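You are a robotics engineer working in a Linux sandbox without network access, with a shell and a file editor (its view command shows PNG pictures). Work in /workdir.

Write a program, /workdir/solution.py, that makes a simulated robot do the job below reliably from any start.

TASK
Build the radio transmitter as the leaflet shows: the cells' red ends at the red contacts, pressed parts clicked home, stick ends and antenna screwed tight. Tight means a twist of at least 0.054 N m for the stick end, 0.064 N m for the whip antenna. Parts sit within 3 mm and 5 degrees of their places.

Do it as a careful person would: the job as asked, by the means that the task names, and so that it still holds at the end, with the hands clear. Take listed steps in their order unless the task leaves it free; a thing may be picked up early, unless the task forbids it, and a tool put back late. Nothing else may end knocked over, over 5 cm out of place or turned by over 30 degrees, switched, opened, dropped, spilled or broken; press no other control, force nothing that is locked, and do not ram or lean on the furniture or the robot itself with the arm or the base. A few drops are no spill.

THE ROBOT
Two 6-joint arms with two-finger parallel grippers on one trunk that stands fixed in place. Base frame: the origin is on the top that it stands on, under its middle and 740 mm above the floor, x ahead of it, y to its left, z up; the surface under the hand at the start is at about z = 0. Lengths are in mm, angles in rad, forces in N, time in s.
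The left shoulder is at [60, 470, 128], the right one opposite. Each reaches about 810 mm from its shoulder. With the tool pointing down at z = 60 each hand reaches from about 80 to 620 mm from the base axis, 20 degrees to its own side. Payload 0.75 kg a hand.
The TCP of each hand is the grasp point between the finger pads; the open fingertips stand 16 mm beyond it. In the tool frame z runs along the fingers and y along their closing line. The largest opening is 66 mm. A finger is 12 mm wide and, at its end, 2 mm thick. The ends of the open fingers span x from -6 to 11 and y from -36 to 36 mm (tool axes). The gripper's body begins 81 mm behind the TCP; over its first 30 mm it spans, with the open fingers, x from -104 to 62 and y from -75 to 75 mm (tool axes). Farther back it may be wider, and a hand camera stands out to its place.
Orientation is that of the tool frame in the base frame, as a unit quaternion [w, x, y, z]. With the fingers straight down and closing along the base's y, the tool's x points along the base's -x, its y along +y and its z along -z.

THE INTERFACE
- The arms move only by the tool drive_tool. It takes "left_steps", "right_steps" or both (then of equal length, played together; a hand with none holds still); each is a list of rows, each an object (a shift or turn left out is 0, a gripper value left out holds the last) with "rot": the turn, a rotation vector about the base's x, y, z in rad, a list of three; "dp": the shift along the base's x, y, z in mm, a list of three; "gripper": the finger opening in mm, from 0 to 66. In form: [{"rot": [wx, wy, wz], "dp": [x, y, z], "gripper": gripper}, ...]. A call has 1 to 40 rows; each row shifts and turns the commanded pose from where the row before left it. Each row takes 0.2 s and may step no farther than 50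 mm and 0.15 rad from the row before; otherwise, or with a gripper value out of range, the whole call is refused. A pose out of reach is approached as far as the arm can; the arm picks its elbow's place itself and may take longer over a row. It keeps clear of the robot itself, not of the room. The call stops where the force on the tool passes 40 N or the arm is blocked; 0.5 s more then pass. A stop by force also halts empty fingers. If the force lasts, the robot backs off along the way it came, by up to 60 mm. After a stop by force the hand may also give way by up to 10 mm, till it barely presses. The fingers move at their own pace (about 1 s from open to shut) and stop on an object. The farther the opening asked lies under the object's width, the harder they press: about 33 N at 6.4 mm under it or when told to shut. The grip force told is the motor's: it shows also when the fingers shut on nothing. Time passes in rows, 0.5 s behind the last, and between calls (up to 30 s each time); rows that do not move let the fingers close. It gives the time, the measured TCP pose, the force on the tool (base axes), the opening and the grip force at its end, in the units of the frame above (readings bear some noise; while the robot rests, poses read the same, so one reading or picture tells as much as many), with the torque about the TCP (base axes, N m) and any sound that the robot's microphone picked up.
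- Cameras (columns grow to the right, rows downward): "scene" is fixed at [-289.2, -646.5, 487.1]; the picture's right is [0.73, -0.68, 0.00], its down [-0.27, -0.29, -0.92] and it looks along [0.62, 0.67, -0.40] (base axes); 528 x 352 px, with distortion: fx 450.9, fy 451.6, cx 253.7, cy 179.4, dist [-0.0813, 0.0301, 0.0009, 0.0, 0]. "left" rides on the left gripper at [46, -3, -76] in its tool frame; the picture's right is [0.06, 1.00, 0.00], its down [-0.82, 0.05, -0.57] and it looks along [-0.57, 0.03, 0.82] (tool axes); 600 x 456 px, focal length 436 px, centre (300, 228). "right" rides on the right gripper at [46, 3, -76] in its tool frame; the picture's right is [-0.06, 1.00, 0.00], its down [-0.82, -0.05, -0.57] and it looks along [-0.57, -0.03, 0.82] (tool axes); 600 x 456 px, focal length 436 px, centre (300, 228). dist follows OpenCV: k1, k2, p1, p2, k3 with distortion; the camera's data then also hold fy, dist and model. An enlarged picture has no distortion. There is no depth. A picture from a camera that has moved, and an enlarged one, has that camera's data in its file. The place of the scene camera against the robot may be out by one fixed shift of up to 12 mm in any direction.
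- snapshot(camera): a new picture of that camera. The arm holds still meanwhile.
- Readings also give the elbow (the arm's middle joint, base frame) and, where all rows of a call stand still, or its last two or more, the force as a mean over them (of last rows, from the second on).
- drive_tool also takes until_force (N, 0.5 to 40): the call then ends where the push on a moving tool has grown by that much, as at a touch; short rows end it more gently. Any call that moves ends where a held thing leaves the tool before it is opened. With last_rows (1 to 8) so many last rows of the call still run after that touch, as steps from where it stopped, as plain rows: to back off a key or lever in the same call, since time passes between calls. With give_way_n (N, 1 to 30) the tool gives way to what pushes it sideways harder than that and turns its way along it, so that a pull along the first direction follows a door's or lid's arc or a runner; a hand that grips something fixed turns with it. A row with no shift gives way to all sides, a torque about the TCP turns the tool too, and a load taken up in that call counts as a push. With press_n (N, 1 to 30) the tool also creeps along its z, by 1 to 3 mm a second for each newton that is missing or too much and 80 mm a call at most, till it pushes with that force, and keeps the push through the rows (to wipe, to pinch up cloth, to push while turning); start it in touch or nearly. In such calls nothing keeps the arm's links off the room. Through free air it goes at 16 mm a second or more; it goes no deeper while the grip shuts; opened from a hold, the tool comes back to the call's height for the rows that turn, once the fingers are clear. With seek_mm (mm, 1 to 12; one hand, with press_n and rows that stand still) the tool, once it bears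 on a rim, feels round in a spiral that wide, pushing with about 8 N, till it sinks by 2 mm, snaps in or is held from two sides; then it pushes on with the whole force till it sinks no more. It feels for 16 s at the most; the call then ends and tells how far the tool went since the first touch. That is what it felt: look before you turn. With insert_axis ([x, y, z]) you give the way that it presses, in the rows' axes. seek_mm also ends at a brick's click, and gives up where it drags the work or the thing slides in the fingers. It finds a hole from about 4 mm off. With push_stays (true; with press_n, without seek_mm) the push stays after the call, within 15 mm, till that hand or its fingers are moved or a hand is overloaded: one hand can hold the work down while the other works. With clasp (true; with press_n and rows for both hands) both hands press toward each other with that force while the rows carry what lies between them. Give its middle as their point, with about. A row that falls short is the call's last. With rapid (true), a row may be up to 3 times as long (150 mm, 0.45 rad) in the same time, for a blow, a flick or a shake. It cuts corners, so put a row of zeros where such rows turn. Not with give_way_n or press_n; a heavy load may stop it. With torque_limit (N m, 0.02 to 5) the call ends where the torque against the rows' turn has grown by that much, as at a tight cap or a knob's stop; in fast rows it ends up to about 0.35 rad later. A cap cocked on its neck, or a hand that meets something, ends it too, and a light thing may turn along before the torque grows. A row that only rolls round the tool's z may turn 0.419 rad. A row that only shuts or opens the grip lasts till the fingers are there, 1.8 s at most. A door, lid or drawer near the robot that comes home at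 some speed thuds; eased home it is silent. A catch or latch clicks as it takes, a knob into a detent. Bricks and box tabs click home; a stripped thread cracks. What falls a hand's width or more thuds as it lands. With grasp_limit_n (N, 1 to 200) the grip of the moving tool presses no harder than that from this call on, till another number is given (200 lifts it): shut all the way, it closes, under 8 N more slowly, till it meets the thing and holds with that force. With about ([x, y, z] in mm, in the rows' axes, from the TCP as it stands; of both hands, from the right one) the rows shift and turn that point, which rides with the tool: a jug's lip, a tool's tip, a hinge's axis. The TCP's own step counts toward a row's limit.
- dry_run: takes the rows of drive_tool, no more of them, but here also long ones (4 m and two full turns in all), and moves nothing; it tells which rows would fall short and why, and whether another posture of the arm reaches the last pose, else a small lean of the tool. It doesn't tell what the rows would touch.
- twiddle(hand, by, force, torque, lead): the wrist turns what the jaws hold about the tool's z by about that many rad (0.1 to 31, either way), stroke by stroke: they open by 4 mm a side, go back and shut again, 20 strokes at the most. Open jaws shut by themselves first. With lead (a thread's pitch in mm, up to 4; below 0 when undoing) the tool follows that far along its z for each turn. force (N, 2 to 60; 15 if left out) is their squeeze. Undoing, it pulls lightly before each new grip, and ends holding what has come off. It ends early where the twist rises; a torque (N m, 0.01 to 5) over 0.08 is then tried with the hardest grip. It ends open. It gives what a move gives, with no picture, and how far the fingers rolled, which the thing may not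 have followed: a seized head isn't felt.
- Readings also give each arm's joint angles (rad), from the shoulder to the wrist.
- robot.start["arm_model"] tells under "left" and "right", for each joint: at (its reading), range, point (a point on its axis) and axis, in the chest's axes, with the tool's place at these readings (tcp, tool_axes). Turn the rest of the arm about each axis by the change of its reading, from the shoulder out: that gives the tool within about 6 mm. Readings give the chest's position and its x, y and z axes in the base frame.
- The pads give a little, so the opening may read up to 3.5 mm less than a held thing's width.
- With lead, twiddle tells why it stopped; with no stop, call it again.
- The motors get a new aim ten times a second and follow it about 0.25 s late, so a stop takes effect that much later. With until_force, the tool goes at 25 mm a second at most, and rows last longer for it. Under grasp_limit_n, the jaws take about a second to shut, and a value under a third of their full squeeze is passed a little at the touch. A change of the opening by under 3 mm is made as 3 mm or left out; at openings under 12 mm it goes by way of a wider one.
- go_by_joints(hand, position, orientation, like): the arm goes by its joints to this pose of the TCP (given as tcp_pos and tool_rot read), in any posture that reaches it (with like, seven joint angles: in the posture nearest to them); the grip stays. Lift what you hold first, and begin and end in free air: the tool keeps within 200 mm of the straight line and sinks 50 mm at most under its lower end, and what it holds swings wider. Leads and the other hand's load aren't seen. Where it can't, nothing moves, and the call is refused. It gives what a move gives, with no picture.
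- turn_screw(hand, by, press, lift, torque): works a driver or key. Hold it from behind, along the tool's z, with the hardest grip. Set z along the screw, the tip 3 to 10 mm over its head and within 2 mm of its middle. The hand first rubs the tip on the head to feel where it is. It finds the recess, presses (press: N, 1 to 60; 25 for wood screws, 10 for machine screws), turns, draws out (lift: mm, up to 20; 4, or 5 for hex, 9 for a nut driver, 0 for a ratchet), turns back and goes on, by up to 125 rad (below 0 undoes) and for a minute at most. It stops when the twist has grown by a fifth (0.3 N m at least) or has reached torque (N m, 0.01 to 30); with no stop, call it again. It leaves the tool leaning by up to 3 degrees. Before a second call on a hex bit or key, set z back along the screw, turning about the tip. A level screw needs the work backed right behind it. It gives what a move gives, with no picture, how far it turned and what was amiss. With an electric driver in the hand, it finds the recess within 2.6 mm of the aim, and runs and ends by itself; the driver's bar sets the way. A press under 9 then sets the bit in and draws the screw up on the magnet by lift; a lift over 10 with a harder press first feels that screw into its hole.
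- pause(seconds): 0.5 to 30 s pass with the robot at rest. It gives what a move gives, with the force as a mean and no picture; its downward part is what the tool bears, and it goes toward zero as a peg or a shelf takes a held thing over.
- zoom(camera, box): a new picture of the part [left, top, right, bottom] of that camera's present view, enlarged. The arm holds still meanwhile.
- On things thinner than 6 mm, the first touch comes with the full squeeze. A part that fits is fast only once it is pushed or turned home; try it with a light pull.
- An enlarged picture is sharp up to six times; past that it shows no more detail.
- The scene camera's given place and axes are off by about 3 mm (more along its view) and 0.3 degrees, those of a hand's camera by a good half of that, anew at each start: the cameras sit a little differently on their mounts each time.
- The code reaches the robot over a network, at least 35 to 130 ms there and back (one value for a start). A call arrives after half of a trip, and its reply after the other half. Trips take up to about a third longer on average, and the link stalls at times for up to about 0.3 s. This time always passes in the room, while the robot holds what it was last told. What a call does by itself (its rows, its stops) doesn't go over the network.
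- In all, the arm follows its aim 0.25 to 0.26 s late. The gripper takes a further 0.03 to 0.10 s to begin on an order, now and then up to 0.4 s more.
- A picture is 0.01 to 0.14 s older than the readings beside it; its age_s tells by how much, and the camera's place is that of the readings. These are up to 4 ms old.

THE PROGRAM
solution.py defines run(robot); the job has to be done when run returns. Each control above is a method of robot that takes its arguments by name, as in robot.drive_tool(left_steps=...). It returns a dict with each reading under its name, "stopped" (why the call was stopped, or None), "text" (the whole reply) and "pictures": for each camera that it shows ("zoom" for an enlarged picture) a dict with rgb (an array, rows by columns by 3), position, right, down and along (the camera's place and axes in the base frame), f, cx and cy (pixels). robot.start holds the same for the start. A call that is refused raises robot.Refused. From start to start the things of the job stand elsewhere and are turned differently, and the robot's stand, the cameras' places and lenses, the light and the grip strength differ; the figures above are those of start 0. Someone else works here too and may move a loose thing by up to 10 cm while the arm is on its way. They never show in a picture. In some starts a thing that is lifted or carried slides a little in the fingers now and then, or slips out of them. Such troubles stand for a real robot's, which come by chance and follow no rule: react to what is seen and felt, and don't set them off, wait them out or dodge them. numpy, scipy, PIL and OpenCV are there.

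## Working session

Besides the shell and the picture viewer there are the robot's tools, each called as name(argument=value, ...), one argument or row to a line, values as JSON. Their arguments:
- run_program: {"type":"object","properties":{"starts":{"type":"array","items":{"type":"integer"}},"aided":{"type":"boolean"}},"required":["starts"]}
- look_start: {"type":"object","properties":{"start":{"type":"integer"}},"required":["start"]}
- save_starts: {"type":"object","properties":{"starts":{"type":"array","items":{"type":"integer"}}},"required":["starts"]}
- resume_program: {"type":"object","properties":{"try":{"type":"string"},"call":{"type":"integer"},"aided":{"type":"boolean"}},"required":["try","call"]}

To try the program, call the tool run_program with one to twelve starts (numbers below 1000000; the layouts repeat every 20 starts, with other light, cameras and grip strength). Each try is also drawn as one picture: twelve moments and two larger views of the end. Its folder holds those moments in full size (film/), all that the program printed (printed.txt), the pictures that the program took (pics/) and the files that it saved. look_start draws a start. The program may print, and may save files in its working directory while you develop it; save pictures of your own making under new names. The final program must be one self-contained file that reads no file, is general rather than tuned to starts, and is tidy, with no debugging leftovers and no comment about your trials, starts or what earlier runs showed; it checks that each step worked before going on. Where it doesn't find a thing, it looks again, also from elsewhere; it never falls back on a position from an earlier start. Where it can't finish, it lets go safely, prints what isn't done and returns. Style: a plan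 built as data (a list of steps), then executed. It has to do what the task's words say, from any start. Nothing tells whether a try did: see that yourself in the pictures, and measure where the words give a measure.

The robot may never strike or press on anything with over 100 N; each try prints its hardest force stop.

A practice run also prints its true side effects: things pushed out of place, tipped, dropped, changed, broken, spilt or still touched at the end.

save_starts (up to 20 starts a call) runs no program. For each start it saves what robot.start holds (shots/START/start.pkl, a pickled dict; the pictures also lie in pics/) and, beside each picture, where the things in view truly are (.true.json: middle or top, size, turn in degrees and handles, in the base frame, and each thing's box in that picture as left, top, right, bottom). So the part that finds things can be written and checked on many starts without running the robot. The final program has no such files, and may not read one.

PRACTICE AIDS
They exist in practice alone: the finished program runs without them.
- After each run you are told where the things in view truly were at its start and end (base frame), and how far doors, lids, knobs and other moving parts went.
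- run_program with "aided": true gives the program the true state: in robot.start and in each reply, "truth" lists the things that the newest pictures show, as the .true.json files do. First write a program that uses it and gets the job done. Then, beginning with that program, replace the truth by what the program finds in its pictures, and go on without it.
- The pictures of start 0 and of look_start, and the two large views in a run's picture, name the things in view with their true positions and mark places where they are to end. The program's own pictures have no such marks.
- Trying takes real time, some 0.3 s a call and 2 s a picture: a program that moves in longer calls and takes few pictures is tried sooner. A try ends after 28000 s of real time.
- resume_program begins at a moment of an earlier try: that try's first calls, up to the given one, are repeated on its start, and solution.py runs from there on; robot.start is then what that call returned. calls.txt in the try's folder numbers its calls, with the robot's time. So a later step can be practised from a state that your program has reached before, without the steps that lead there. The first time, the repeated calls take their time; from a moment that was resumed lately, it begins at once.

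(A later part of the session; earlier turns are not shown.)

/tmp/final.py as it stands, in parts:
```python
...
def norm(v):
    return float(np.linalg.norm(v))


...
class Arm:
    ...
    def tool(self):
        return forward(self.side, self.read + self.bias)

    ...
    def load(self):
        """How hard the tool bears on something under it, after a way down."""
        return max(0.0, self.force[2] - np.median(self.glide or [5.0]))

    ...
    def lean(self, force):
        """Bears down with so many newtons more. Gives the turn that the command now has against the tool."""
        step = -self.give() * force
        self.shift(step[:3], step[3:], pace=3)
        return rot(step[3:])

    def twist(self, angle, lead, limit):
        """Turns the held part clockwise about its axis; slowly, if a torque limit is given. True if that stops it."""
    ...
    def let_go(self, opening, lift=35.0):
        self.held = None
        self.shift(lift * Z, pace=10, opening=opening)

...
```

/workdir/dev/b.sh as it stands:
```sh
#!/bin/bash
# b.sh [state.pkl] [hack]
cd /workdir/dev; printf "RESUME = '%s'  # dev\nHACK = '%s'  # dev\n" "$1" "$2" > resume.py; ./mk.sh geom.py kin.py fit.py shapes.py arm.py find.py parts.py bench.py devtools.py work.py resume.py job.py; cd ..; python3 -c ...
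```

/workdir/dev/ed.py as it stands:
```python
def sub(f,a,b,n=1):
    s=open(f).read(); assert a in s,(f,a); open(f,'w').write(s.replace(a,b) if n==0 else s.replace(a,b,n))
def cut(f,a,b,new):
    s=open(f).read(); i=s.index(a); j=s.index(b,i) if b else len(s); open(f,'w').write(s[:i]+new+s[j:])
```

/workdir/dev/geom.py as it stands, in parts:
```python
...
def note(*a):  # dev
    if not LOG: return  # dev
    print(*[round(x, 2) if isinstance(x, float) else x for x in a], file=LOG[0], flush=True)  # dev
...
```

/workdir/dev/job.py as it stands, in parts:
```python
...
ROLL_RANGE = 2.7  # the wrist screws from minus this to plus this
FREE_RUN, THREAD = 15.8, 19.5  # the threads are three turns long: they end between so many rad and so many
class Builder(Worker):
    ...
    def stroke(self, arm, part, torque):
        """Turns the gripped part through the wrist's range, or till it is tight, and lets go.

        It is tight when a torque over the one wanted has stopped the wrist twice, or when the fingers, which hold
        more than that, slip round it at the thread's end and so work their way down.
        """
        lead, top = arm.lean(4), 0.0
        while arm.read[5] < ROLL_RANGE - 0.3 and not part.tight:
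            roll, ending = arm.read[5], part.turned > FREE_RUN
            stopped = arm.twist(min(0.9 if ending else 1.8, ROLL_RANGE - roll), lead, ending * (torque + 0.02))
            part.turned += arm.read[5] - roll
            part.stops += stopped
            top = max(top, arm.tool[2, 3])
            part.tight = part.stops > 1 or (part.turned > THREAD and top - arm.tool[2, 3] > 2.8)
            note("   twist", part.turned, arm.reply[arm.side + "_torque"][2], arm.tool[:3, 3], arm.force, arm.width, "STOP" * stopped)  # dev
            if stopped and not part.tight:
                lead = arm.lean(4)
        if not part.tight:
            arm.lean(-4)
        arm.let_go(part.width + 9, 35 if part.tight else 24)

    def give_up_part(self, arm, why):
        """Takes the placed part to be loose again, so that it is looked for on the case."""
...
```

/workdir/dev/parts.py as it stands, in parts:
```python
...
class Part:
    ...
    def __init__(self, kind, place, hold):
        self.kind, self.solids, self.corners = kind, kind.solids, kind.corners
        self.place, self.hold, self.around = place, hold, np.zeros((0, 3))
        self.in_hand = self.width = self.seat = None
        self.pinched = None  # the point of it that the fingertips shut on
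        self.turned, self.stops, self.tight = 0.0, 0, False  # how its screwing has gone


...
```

```bash
cd /workdir/dev; for f in e8.py e9.py; do echo "## $f"; cat $f | cut -c1-220; done; grep -h "heard" ../runs/*/log.txt ../runs/*/printed.txt | sed 's/.*heard/heard/' | cut -c1-60 | sort | uniq -c | sort -rn | head -20; grep -ln "twist\|turn" ../runs/01*/printed.txt ../runs/02[0-6]*/printed.txt
```

```text
## e8.py
def tr(robot,name): return [{k:v for k,v in x.items() if k not in('box','name','size')} for x in robot.last.get('truth',[]) if name in x['name']]
def run(robot):
    robot=Counted(robot); LOG.append(open('log.txt','w')); t=time.time()
    try:
        b,more=load_state(robot,'/workdir/runs/023_start0/state_sticks.pkl'); arm=b.right
        for kind,seat,guess in((STICK,flat(-50,20,42.1),flat(331,-179,6)),(ANTENNA,flat(0,54,35.1),flat(401,-338,6))):
            part=b.inspect(arm,[kind,LYING_STICK] if kind is STICK else [kind],guess)
            score,grasp,width,seat=b.choose(arm,part,seat); b.pick(arm,part,grasp,width)
            goal=b.present(arm,seat); note('goal',goal[:3,3])
            h=arm.press(goal[2,3]-3,9); note('pressed',h-goal[2,3],offset(goal,arm.tool)*DEG,arm.force,arm.width); dump_state(b,kind.name[:4],goal=goal)
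            for k in range(4):
                r=arm.twiddle(12,force=15,torque=kind.twist*1.3,lead=.7); note('tw',offset(goal,arm.tool)*DEG,arm.force,arm.width,r['stopped'],[k for k in r if k[:4] not in('left','righ')])
                if r['stopped']: break
            arm.shift(70*Z,pace=10); v=View(arm,kind.box(b.case@seat,25)); f=v.fit(kind.solids,b.case@seat,2,spread(2,2),5); save_overlay(v,kind.solids,f,'set'); note(tr(robot,kind.name))
    except Exception: note(traceback.format_exc())
## e9.py
def tr(robot,name):
    robot.snapshot(camera='right'); return [(x['name'][:5],x['centre'],x['yaw'],x['tilt']) for x in robot.last.get('truth',[]) if (name in x['name'] and x['centre'][2]>40) or 'case' in x['name']]
def at_roll(arm,part,roll,tip):
    t=grip_turn(0); t=t@rot(Z*(roll+arm.bias[5]-backward(arm.side,pose(part.place[:3,3],t))[5]))
    return pose(part.place[:3,3]+tip*Z-t@(3,0,16),t)
def regrip(b,arm,part,roll,tip,F):
    arm.let_go(part.width+12,16); arm.move(raised(at_roll(arm,part,roll,tip),18))
    view=View(arm,part.kind.box(part.place,8)); f=view.fit(part.solids,part.place,2.5,spread((3,3,1),1)); save_overlay(view,part.solids,f,'re')
    note('refit',f.share,offset(part.place,f.place)*DEG); part.place=f.place
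    arm.descend(at_roll(arm,part,roll,tip),(11,6,3,0)); arm.drive([{'gripper':0.0},{}],grasp_limit_n=F); part.in_hand=inv(arm.tool)@part.place
    note('shut',arm.width,arm.reply['right_finger_force'],part.in_hand[:3,3])
def lean(arm,F):
    J=jacobian(arm.side,arm.read); s=-J@(J[2]/STIFFNESS)*F; arm.shift(s[:3],s[3:],pace=3); return s
def turn(arm,part,angle,step,s,still=1,**o):
    z=(rot(s[3:])@forward('right',arm.read+SAG+PLAY*arm.way)[:3,:3])[:,2]; n=int(angle/step+.5)
    about=forward('right',arm.read)[:3,:3]@np.r_[part.in_hand[0,3],0,0]
    r=arm.drive([{'rot':list(z*step)}]*n+[{}]*still,about=list(about),**o); part.place=pose((arm.tool@part.in_hand)[:3,3]); return r
def run(robot):
    robot=Counted(robot); LOG.append(open('log.txt','w')); t=time.time()
    try:
        b,more=load_state(robot,'/workdir/runs/024_start0/state_stic.pkl'); arm=b.right; goal=more['goal']; part=arm.held; part.place=pose((arm.tool@part.in_hand)[:3,3]); tight=False
        for stroke in range(7):
            regrip(b,arm,part,-2.7,3,12); s=lean(arm,4); note('leaned',arm.tool[:3,3],arm.force,tr(robot,'stick'))
            for k in range(5):
                r=turn(arm,part,1.05,.15,s,3,torque_limit=.05); note('  ',arm.read[5],arm.tool[:3,3],arm.force,r['right_torque'],arm.width,tr(robot,'stick'))
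                if r['stopped']: tight=True; break
            if tight: break
            arm.shift(-s[:3],-s[3:])
        dump_state(b,'tight',part=part)
        for F in(12,20,200):
            regrip(b,arm,part,-2.,3,F); s=lean(arm,4)
            for k in range(12):
                r=turn(arm,part,.05,.025,s,0); t1=r['right_torque'][2]; r=arm.drive([{}]*5); note('  ',arm.read[5],arm.force,t1,r['right_torque'][2],arm.width,tr(robot,'stick'))
            arm.shift(-s[:3],-s[3:])
    except Exception: note(traceback.format_exc())
    584 heard: snap
      3 heard: snap'] {}
      2 heard: thud
      1 heard: snap, snap
      1 heard: snap', 'stops so far: 1, the hardest at 40 N'] {}
      1 heard: snap', 'stops so far: 1, the hardest at 40 N']
      1 heard: pop, thud
../runs/019_start0/printed.txt
```

```bash
cd /workdir/runs; for d in 025_start0 026_start0; do echo "## $d"; grep -v "down\|pic " $d/log.txt | tail -75 | cut -c1-210; done | tail -95
```

```text
   -0.56 [-10.73  -1.91   0.12] [1.4 1.5 0.6] [-0.01, -0.06, 0.04] 0.0 
   -0.16 [-10.55  -2.28   0.54] [-0.6 -2.9 -0.3] [0.17, -0.07, 0.03] 0.0 [('trans', [245.0, -41.0, 22.0], 93.0, 0), ('stick', [228.0, -92.0, 54.0], -17.0, 0), ('stick', [336.0, -231.0, 11.0], 153.0, 90)]
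   0.24 [-10.52  -2.38   0.58] [-1.5 -3.6  0.3] [0.18, -0.01, -0.02] 0.0 
   0.65 [-10.21  -2.57   0.56] [-0.3 -1.3 -0.1] [0.16, -0.01, -0.01] 0.0 [('trans', [245.0, -41.0, 22.0], 93.0, 0), ('stick', [228.0, -92.0, 54.0], -17.0, 0), ('stick', [336.0, -231.0, 11.0], 153.0, 90)]
   1.05 [-10.67  -3.03   0.68] [-2.4 -5.4 -0.8] [0.17, -0.05, 0.04] 0.0 
   1.45 [-10.92  -2.72   0.67] [-0.6 -1.2  0.4] [-0.16, 0.0, 0.04] 0.0 [('trans', [245.0, -41.0, 22.0], 93.0, 0), ('stick', [228.0, -92.0, 54.0], -17.0, 0), ('stick', [336.0, -231.0, 11.0], 153.0, 90)]
   1.85 [-11.2   -2.69   0.69] [-1.6 -5.9 -0.4] [0.11, -0.07, 0.03] 0.0 
   2.25 [-10.98  -3.06   0.76] [-1.6 -4.5  0.8] [0.0, 0.0, 0.03] 0.0 [('trans', [245.0, -41.0, 22.0], 93.0, 0), ('stick', [228.0, -92.0, 54.0], -17.0, 0), ('stick', [336.0, -231.0, 11.0], 153.0, 90)]
back [-6.23  1.99  1.02] [ 1.17  0.36  1.63 -0.02  1.2  -2.13] [('trans', [253.0, -39.0, 22.0], 97.0, 0), ('stick', [242.0, -91.0, 55.0], -161.0, 4), ('stick', [336.0, -231.0, 11.0], 153.0, 90)]
shut 0.0 25.5 [-0.11, -0.07, 0.03]
   -1.76 [1.06 1.   1.16] [-2.2 -4.1  0.1] [-0.03, -0.08, 0.02] 0.0 [('trans', [253.0, -39.0, 22.0], 97.0, 0), ('stick', [240.0, -91.0, 54.0], -176.0, 0), ('stick', [336.0, -231.0, 11.0], 153.0, 90)]
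   -1.36 [0.92 1.15 1.22] [-1.8 -5.6 -0.6] [0.04, -0.06, 0.05] 0.0 
   -0.96 [0.51 1.1  1.47] [-0.1 -1.1  1.4] [-0.2, -0.01, 0.05] 0.0 [('trans', [253.0, -39.0, 22.0], 97.0, 0), ('stick', [240.0, -91.0, 54.0], -176.0, 0), ('stick', [336.0, -231.0, 11.0], 153.0, 90)]
   -0.56 [0.48 1.23 1.01] [-0.7 -3.7 -0.1] [-0.02, -0.04, 0.07] 0.0 
   -0.16 [0.22 0.98 1.21] [-0.9 -3.2  0.5] [-0.05, -0.04, 0.03] 0.0 [('trans', [253.0, -39.0, 22.0], 97.0, 0), ('stick', [240.0, -91.0, 54.0], -176.0, 0), ('stick', [336.0, -231.0, 11.0], 153.0, 90)]
   0.24 [1.22 1.86 1.19] [-2.5 -4.5  0.6] [0.13, 0.0, -0.01] 0.0 
   0.64 [1.69 1.51 1.11] [-1.8 -2.2  0.8] [-0.03, -0.03, 0.02] 0.0 [('trans', [253.0, -39.0, 22.0], 97.0, 0), ('stick', [240.0, -91.0, 54.0], -176.0, 0), ('stick', [336.0, -231.0, 11.0], 153.0, 90)]
   1.04 [1.5 1.3 0.8] [-1.8 -3.5  0. ] [0.15, 0.02, -0.04] 0.0 
   1.43 [0.41 1.5  1.04] [-2.4 -2.8  0.7] [-0.11, -0.03, 0.04] 0.0 [('trans', [253.0, -39.0, 22.0], 97.0, 0), ('stick', [240.0, -91.0, 54.0], -176.0, 0), ('stick', [336.0, -231.0, 11.0], 153.0, 90)]
   1.84 [0.29 1.26 1.13] [-1.2 -3.   0.2] [-0.12, -0.04, 0.04] 0.0 
   2.24 [0.57 1.3  1.16] [-2.  -3.8  0.7] [0.03, 0.01, 0.04] 0.0 [('trans', [253.0, -39.0, 22.0], 97.0, 0), ('stick', [240.0, -91.0, 54.0], -176.0, 0), ('stick', [336.0, -231.0, 11.0], 153.0, 90)]
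## 026_start0
refit 0.78 [-0.57 -0.14  0.07 -0.21 -0.27 -0.  ]
shut 10.9 15.9 [ 3.16 -0.66 18.88]
leaned [229.13 -74.61  61.81] [-1.6 -2.6  2.9] [('trans', [250.0, -26.0, 22.0], 88.0, 0), ('stick', [229.0, -76.0, 54.0], -115.0, 1)]
   -1.66 [228.14 -70.6   61.93] [-1.8 -3.4  3.9] [0.15, -0.16, 0.07] 10.9 [('trans', [250.0, -26.0, 22.0], 88.0, 0), ('stick', [229.0, -76.0, 54.0], -174.0, 1)]
   -0.61 [231.01 -68.05  62.13] [-2.3 -2.2  4.7] [0.12, -0.14, 0.06] 10.9 [('trans', [250.0, -26.0, 22.0], 88.0, 0), ('stick', [229.0, -77.0, 54.0], 125.0, 2)]
   0.43 [235.36 -68.39  61.5 ] [0.5 3.9 5.8] [-0.09, -0.04, 0.02] 10.9 [('trans', [250.0, -26.0, 22.0], 88.0, 0), ('stick', [228.0, -76.0, 54.0], 65.0, 0)]
   1.47 [236.38 -72.43  60.81] [0.9 3.6 9.8] [-0.2, 0.08, 0.04] 10.9 [('trans', [250.0, -26.0, 22.0], 88.0, 0), ('stick', [228.0, -75.0, 54.0], 5.0, 0)]
   2.52 [233.45 -74.61  60.55] [0.6 3.3 7.1] [-0.07, 0.06, 0.04] 10.9 [('trans', [250.0, -26.0, 22.0], 88.0, 0), ('stick', [229.0, -75.0, 53.0], -55.0, 0)]
refit 0.79 [-0.98 -0.43  0.03 -0.04 -0.53  0.01]
shut 11.4 10.7 [ 2.8  -0.31 18.61]
leaned [228.92 -74.42  60.22] [0.  1.8 6.3] [('trans', [250.0, -26.0, 22.0], 88.0, 0), ('stick', [229.0, -76.0, 54.0], -55.0, 0)]
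   -1.66 [227.51 -70.89  59.77] [-0.3  1.8  7. ] [-0.12, -0.05, 0.07] 11.4 [('trans', [250.0, -26.0, 22.0], 88.0, 0), ('stick', [228.0, -76.0, 54.0], -117.0, 1)]
   -0.62 [230.85 -69.3   59.71] [-0.4 -3.   4.8] [0.18, -0.16, 0.1] 10.7 [('trans', [250.0, -26.0, 22.0], 88.0, 0), ('stick', [228.0, -77.0, 54.0], 172.0, 2)]
   0.42 [234.26 -70.37  59.76] [0.9 2.8 4.9] [-0.04, -0.05, 0.02] 10.7 [('trans', [250.0, -26.0, 22.0], 88.0, 0), ('stick', [228.0, -77.0, 54.0], 112.0, 2)]
   1.46 [235.3  -72.31  58.59] [3.5 6.3 8.5] [-0.18, 0.08, 0.01] 10.8 [('trans', [250.0, -26.0, 22.0], 88.0, 0), ('stick', [228.0, -76.0, 53.0], 51.0, 0)]
   2.51 [232.54 -74.9   58.32] [-0.5  0.9  4.2] [0.2, -0.15, 0.04] 10.7 [('trans', [250.0, -26.0, 22.0], 88.0, 0), ('stick', [228.0, -76.0, 53.0], -9.0, 0)]
refit 0.69 [-0.66 -0.56  0.23  0.3  -0.63 -0.01]
shut 11.4 11.7 [ 2.6   0.19 18.21]
leaned [228.39 -74.39  58.18] [0.2 0.2 7.8] [('trans', [250.0, -26.0, 22.0], 88.0, 0), ('stick', [228.0, -76.0, 53.0], -10.0, 0)]
   -1.66 [226.85 -71.31  57.37] [0.3 0.8 4.2] [0.02, -0.11, 0.05] 11.3 [('trans', [250.0, -26.0, 22.0], 88.0, 0), ('stick', [228.0, -77.0, 53.0], -72.0, 2)]
   -0.61 [230.61 -69.36  56.95] [0.6 0.7 4.3] [0.16, -0.14, 0.04] 10.7 [('trans', [250.0, -26.0, 22.0], 88.0, 0), ('stick', [228.0, -77.0, 53.0], -143.0, 2)]
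   0.43 [233.88 -69.89  56.37] [ 0.1 -1.4  4.1] [0.21, -0.11, 0.01] 10.7 [('trans', [250.0, -26.0, 22.0], 88.0, 0), ('stick', [228.0, -77.0, 53.0], 156.0, 1)]
   1.47 [234.77 -72.7   54.87] [3.  4.9 5.6] [0.05, -0.02, 0.01] 10.8 [('trans', [250.0, -26.0, 22.0], 88.0, 0), ('stick', [228.0, -76.0, 52.0], 95.0, 0)]
   2.52 [232.25 -75.18  54.16] [1.9 4.2 4. ] [0.1, -0.08, 0.0] 10.7 [('trans', [250.0, -26.0, 22.0], 88.0, 0), ('stick', [228.0, -76.0, 52.0], 35.0, 0)]
refit 0.54 [-2.09 -1.61  0.23  0.1  -0.2  -0.02]
shut 11.4 11.4 [ 3.05  0.07 18.41]
leaned [227.01 -75.84  54.48] [-2.2 -2.1  7.5] [('trans', [250.0, -26.0, 22.0], 88.0, 0), ('stick', [228.0, -76.0, 52.0], 35.0, 0)]
   -1.65 [225.36 -70.14  53.56] [-1.8 -2.   4.2] [0.21, -0.03, 0.01] 11.3 [('trans', [250.0, -26.0, 22.0], 88.0, 0), ('stick', [228.0, -77.0, 52.0], -27.0, 1)]
   SAID right stopped in row 4 (right hand): the torque grew by the amount asked; the commanded pose is now the measured one
   -1.23 [226.22 -68.35  54.05] [0.6 1.3 1.2] [-0.13, 0.03, -0.04] 11.3 [('trans', [250.0, -26.0, 22.0], 88.0, 0), ('stick', [228.0, -77.0, 53.0], -52.0, 1)]
STATE tight call 81
refit 0.48 [-0.15 -1.26  0.84  0.42 -0.02  0.03]
shut 11.3 13.4 [ 3.28  0.8  20.83]
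   -1.94 [-1.3 -1.6  6.3] 0.03 -0.05 11.2 [('trans', [250.0, -26.0, 22.0], 88.0, 0), ('stick', [228.0, -75.0, 52.0], -58.0, 0)]
   -1.9 [-1.  -2.1  8.8] 0.0 0.02 10.9 [('trans', [250.0, -26.0, 22.0], 88.0, 0), ('stick', [228.0, -75.0, 52.0], -66.0, 0)]
   -1.85 [-1.  -1.7  7.2] 0.02 -0.02 10.9 [('trans', [250.0, -26.0, 22.0], 88.0, 0), ('stick', [228.0, -75.0, 52.0], -69.0, 0)]
   -1.79 [-0.9 -1.3  7.4] 0.03 -0.03 10.9 [('trans', [250.0, -26.0, 22.0], 88.0, 0), ('stick', [228.0, -76.0, 52.0], -73.0, 0)]
   -1.75 [ 0.8 -2.4  7.1] 0.02 -0.01 10.9 [('trans', [250.0, -26.0, 22.0], 88.0, 0), ('stick', [228.0, -76.0, 52.0], -75.0, 0)]
   -1.7 [-0.6 -2.   6.8] 0.02 -0.04 10.9 [('trans', [250.0, -26.0, 22.0], 88.0, 0), ('stick', [228.0, -76.0, 52.0], -79.0, 0)]
   -1.65 [-0.8 -1.9  6.3] 0.02 -0.01 10.9 [('trans', [250.0, -26.0, 22.0], 88.0, 0), ('stick', [228.0, -76.0, 52.0], -81.0, 0)]
   -1.6 [-1.3 -1.6  6. ] 0.04 -0.03 10.9 [('trans', [250.0, -26.0, 22.0], 88.0, 0), ('stick', [228.0, -76.0, 52.0], -84.0, 0)]
   -1.56 [0.3 0.6 8.1] -0.03 0.01 10.9 [('trans', [250.0, -26.0, 22.0], 88.0, 0), ('stick', [228.0, -76.0, 52.0], -87.0, 0)]
   -1.51 [-0.8 -3.4  6. ] 0.05 0.08 10.9 [('trans', [250.0, -26.0, 22.0], 88.0, 0), ('stick', [228.0, -76.0, 52.0], -90.0, 0)]
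   -1.46 [-0.8 -2.1  6.4] 0.02 0.02 10.9 [('trans', [250.0, -26.0, 22.0], 88.0, 0), ('stick', [228.0, -76.0, 52.0], -94.0, 0)]
   -1.41 [0.2 0.9 7.1] 0.06 0.01 10.9 [('trans', [250.0, -26.0, 22.0], 88.0, 0), ('stick', [228.0, -76.0, 52.0], -96.0, 0)]
refit 0.52 [ 0.6  -0.98  1.21  0.13 -0.21 -0.02]
shut 11.1 19.3 [ 2.75  0.42 17.25]
   -1.96 [1.1 1.7 6.9] 0.05 0.02 11.1 [('trans', [250.0, -26.0, 22.0], 88.0, 0), ('stick', [228.0, -76.0, 52.0], -98.0, 0)]
   -1.92 [0.8 2.  6.9] 0.02 0.07 11.1 [('trans', [250.0, -26.0, 22.0], 88.0, 0), ('stick', [228.0, -76.0, 52.0], -101.0, 0)]
   -1.86 [0.8 3.  7. ] 0.09 0.1 11.1 [('trans', [250.0, -27.0, 22.0], 88.0, 0), ('stick', [228.0, -76.0, 52.0], -104.0, 0)]
   -1.82 [0.5 1.9 8.1] 0.06 0.06 11.1 [('trans', [250.0, -27.0, 22.0], 88.0, 0), ('stick', [228.0, -76.0, 52.0], -106.0, 0)]
   -1.77 [-0.6 -1.7  4.9] 0.16 0.13 11.1 [('trans', [250.0, -27.0, 22.0], 88.0, 0), ('stick', [228.0, -76.0, 52.0], -108.0, 1)]
   -1.71 [0.9 2.8 6.3] 0.09 0.14 11.2 [('trans', [250.0, -27.0, 22.0], 88.0, 0), ('stick', [228.0, -76.0, 52.0], -111.0, 1)]
   -1.66 [1.6 2.9 6.6] 0.11 0.1 11.2 [('trans', [250.0, -27.0, 22.0], 88.0, 0), ('stick', [228.0, -76.0, 52.0], -113.0, 1)]
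   -1.61 [1.8 2.5 7.6] 0.07 0.11 11.2 [('trans', [250.0, -27.0, 22.0], 88.0, 0), ('stick', [228.0, -77.0, 52.0], -113.0, 1)]
   -1.57 [0.9 2.8 6.8] 0.11 0.1 11.3 [('trans', [250.0, -27.0, 22.0], 88.0, 0), ('stick', [228.0, -77.0, 52.0], -113.0, 1)]
   -1.51 [0.4 0.9 5.6] 0.12 0.1 11.3 [('trans', [250.0, -27.0, 22.0], 88.0, 0), ('stick', [228.0, -77.0, 52.0], -113.0, 1)]
   -1.47 [0.5 0.3 5.1] 0.09 0.13 11.2 [('trans', [250.0, -27.0, 22.0], 88.0, 0), ('stick', [227.0, -77.0, 52.0], -113.0, 1)]
   -1.41 [1.5 3.8 5.7] 0.04 0.09 11.2 [('trans', [250.0, -27.0, 22.0], 88.0, 0), ('stick', [227.0, -77.0, 52.0], -113.0, 0)]
refit 0.6 [-0.99 -0.59  1.    0.64 -0.6   0.02]
shut 10.4 33.3 [ 2.35 -0.4  18.98]
   -1.96 [0.  1.2 5.6] 0.06 0.05 10.4 [('trans', [250.0, -27.0, 22.0], 88.0, 0), ('stick', [228.0, -77.0, 52.0], -113.0, 1)]
   -1.92 [0.8 3.  7.3] 0.1 0.08 10.4 [('trans', [250.0, -27.0, 22.0], 87.0, 0), ('stick', [228.0, -76.0, 52.0], -114.0, 0)]
   -1.86 [0.4 3.2 8.6] 0.1 0.07 10.4 [('trans', [250.0, -27.0, 22.0], 87.0, 0), ('stick', [228.0, -76.0, 52.0], -117.0, 1)]
   -1.81 [1.5 2.4 8. ] 0.14 0.11 10.5 [('trans', [250.0, -27.0, 22.0], 87.0, 0), ('stick', [228.0, -76.0, 52.0], -118.0, 1)]
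   -1.78 [-0.1 -1.7  4.3] 0.26 0.24 10.5 [('trans', [250.0, -27.0, 22.0], 87.0, 0), ('stick', [228.0, -77.0, 52.0], -118.0, 1)]
   -1.72 [2.5 2.9 7.7] 0.23 0.19 10.7 [('trans', [250.0, -27.0, 22.0], 87.0, 0), ('stick', [228.0, -77.0, 52.0], -118.0, 1)]
   -1.67 [1.3 3.  6.4] 0.22 0.21 10.8 [('trans', [250.0, -27.0, 22.0], 87.0, 0), ('stick', [228.0, -77.0, 52.0], -118.0, 1)]
   -1.62 [2.7 4.5 7.3] 0.24 0.22 10.9 [('trans', [250.0, -27.0, 22.0], 87.0, 0), ('stick', [228.0, -76.0, 52.0], -118.0, 1)]
   -1.57 [-0.9 -0.4  4.5] 0.2 0.19 11.1 [('trans', [250.0, -27.0, 22.0], 87.0, 0), ('stick', [228.0, -77.0, 52.0], -118.0, 1)]
   -1.51 [0.7 3.8 6.8] 0.12 0.11 11.1 [('trans', [250.0, -27.0, 22.0], 87.0, 0), ('stick', [228.0, -77.0, 52.0], -118.0, 1)]
   -1.46 [1.4 4.2 7.5] 0.16 0.1 11.1 [('trans', [250.0, -27.0, 22.0], 87.0, 0), ('stick', [228.0, -77.0, 52.0], -117.0, 2)]
   -1.42 [-0.1 -2.1  4.7] 0.14 0.15 11.1 [('trans', [250.0, -27.0, 22.0], 87.0, 0), ('stick', [228.0, -78.0, 53.0], -117.0, 2)]
```

```bash
cd /workdir/dev; mkdir -p old5; cp *.py old5/; python3 - <<'E'
from ed import *
sub('job.py', '''        It is tight when a torque over the one wanted has stopped the wrist twice, or when the fingers, which hold
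        more than that, slip round it at the thread's end and so work their way down.
        """
        lead, top = arm.lean(4), 0.0
        while arm.read[5] < ROLL_RANGE - 0.3 and not part.tight:
            roll, ending = arm.read[5], part.turned > FREE_RUN
            stopped = arm.twist(min(0.9 if ending else 1.8, ROLL_RANGE - roll), lead, ending * (torque + 0.02))
            part.turned += arm.read[5] - roll
            part.stops += stopped
            top = max(top, arm.tool[2, 3])
            part.tight = part.stops > 1 or (part.turned > THREAD and top - arm.tool[2, 3] > 2.8)
            note("   twist", part.turned, arm.reply[arm.side + "_torque"][2], arm.tool[:3, 3], arm.force, arm.width, "STOP" * stopped)  # dev
''', '''        The fingers hold about twice the torque wanted, so it is tight when they slip round it at the thread's end.
        They have done so when they have worked their way down, or have been turned well on after that torque has
        stopped the wrist twice.
        """
        lead, top = arm.lean(4), 0.0
        while arm.read[5] < ROLL_RANGE - 0.3 and not part.tight:
            roll, ending, felt = arm.read[5], part.turned > FREE_RUN, len(part.stops) > 1
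            limit = 4 * torque if felt else ending * (torque + 0.02)
            stopped = arm.twist(min(0.9 if ending else 1.8, ROLL_RANGE - roll), lead, limit)
            part.turned += arm.read[5] - roll
            part.stops += [part.turned] * stopped
            top = max(top, arm.tool[2, 3])
            turned_on = felt and (stopped or part.turned > max(part.stops[1] + 0.6, THREAD - 0.4))
            part.tight = turned_on or (part.turned > THREAD and top - arm.tool[2, 3] > 2.8)
            note("   twist", part.turned, arm.reply[arm.side + "_torque"][2], arm.tool[:3, 3], arm.force, arm.width, "STOP" * stopped, true_yaw(arm, part, self.case) if part.turned > FREE_RUN else "")  # dev
''')
sub('job.py', '''        if not part.tight:
            arm.lean(-4)
        arm.let_go(part.width + 9, 35 if part.tight else 24)
''', '''        if not part.tight:
            arm.lean(-4)
        arm.let_go(part.width + 9, 35 if part.tight else 24)
        note("   after", true_yaw(arm, part, self.case)) if part.tight else 0  # dev
''')
sub('parts.py', '''self.turned, self.stops, self.tight = 0.0, 0, False  # how its screwing has gone''', '''self.turned, self.stops, self.tight = 0.0, [], False  # how its screwing has gone''')
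open('devtools.py', 'a').write('''def true_yaw(arm, part, case):  # dev
    if "truth" not in arm.robot.last: return ""  # dev
    things = arm.robot.snapshot(camera=arm.side)["truth"]; at = (case @ part.seat)[:2, 3]  # dev
    own = [x for x in things if part.kind.name in x["name"] and norm(np.array(x["centre"][:2]) - at) < 25]; base = [x for x in things if "case" in x["name"]] or [x for x in things if x["name"] == "face plate"]  # dev
    return "YAW %s %s" % (own[0]["yaw"], base[0]["yaw"]) if own and base else "YAW ? ?"  # dev
''')
E
tail -c 300 devtools.py | head -3; grep -n "stops" *.py | grep -v "^e[0-9]\|^k[0-9]"; ./b.sh; cat > Y.sh <<'E'
#!/bin/bash
python3 - "$@" <<'P'
import re,sys,glob
for n in sys.argv[1:]:
  for d in sorted(glob.glob('/workdir/runs/%s*'%n)):
    try: L=open(d+'/log.txt').read().splitlines()
    except: continue
    out=None
    for l in L+['=====']:
        w=l.replace('[',' ').replace(']',' ').split()
        if l.startswith('====='):
            if out and len(out)>4: print(d[-3:],' '.join(out))
            out=[l[6:11]] ; z0=None; last=None
        elif w and w[0]=='regrip': out.append('|'); z0=None
        elif w and w[0] in('twist','after'):
            rel=None
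            if 'YAW' in w and w[-1]!='?': rel=float(w[-2])-float(w[-1])
            adv='' if rel is None or last is None else '%+d'%round((last-rel+90)%360-90)
            if w[0]=='after': out.append('after'+adv); continue
            t,m,z=float(w[1]),float(w[2]),float(w[5])
            if z0 is None: z0=z
            if t>16.4: out.append('%.1f%s(%s,%.2f,%.1f)'%(t,'S' if 'STOP' in l else '',adv,m,z-z0))
            last=rel
        elif w and w[0]=='TROUBLE' and out and len(out)>1: out.append('!'+' '.join(w[-4:]))
P
E
chmod +x Y.sh; python3 -c "
import json,glob
print([ {k:v for k,v in x.items() if k in ('name','centre','yaw')} for x in (lambda j: j if isinstance(j,list) else j.get('things', j))(json.load(open(sorted(glob.glob('/workdir/shots/0/pics/*scene.true.json'))[0])))][:3])"
```

```text
 for x in things if part.kind.name in x["name"] and norm(np.array(x["centre"][:2]) - at) < 25]; base = [x for x in things if "case" in x["name"]] or [x for x in things if x["name"] == "face plate"]  # dev
    return "YAW %s %s" % (own[0]["yaw"], base[0]["yaw"]) if own and base else "YAW ? ?"  # dev
arm.py:53:        [note("   SAID", side, l[:150]) for l in reply["text"].splitlines() if not l.startswith(("left_", "right_", "chest", "time", "stops so", "left joints", "right joints", "pict"))] if reply is not self.robot.start else 0  # dev
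arm.py:220:        """Turns the held part clockwise about its axis; slowly, if a torque limit is given. True if that stops it."""
job.py:181:            roll, ending, felt = arm.read[5], part.turned > FREE_RUN, len(part.stops) > 1
job.py:185:            part.stops += [part.turned] * stopped
job.py:187:            turned_on = felt and (stopped or part.turned > max(part.stops[1] + 0.6, THREAD - 0.4))
parts.py:115:        self.turned, self.stops, self.tight = 0.0, [], False  # how its screwing has gone
[{'name': 'transmitter case', 'centre': [273.0, 32.0, 22.0], 'yaw': 84.0}, {'name': 'red gimbal', 'centre': [395.0, -198.0, 28.0], 'yaw': -90.0}, {'name': 'blue gimbal', 'centre': [318.0, -327.0, 28.0], 'yaw': 140.0}]
```

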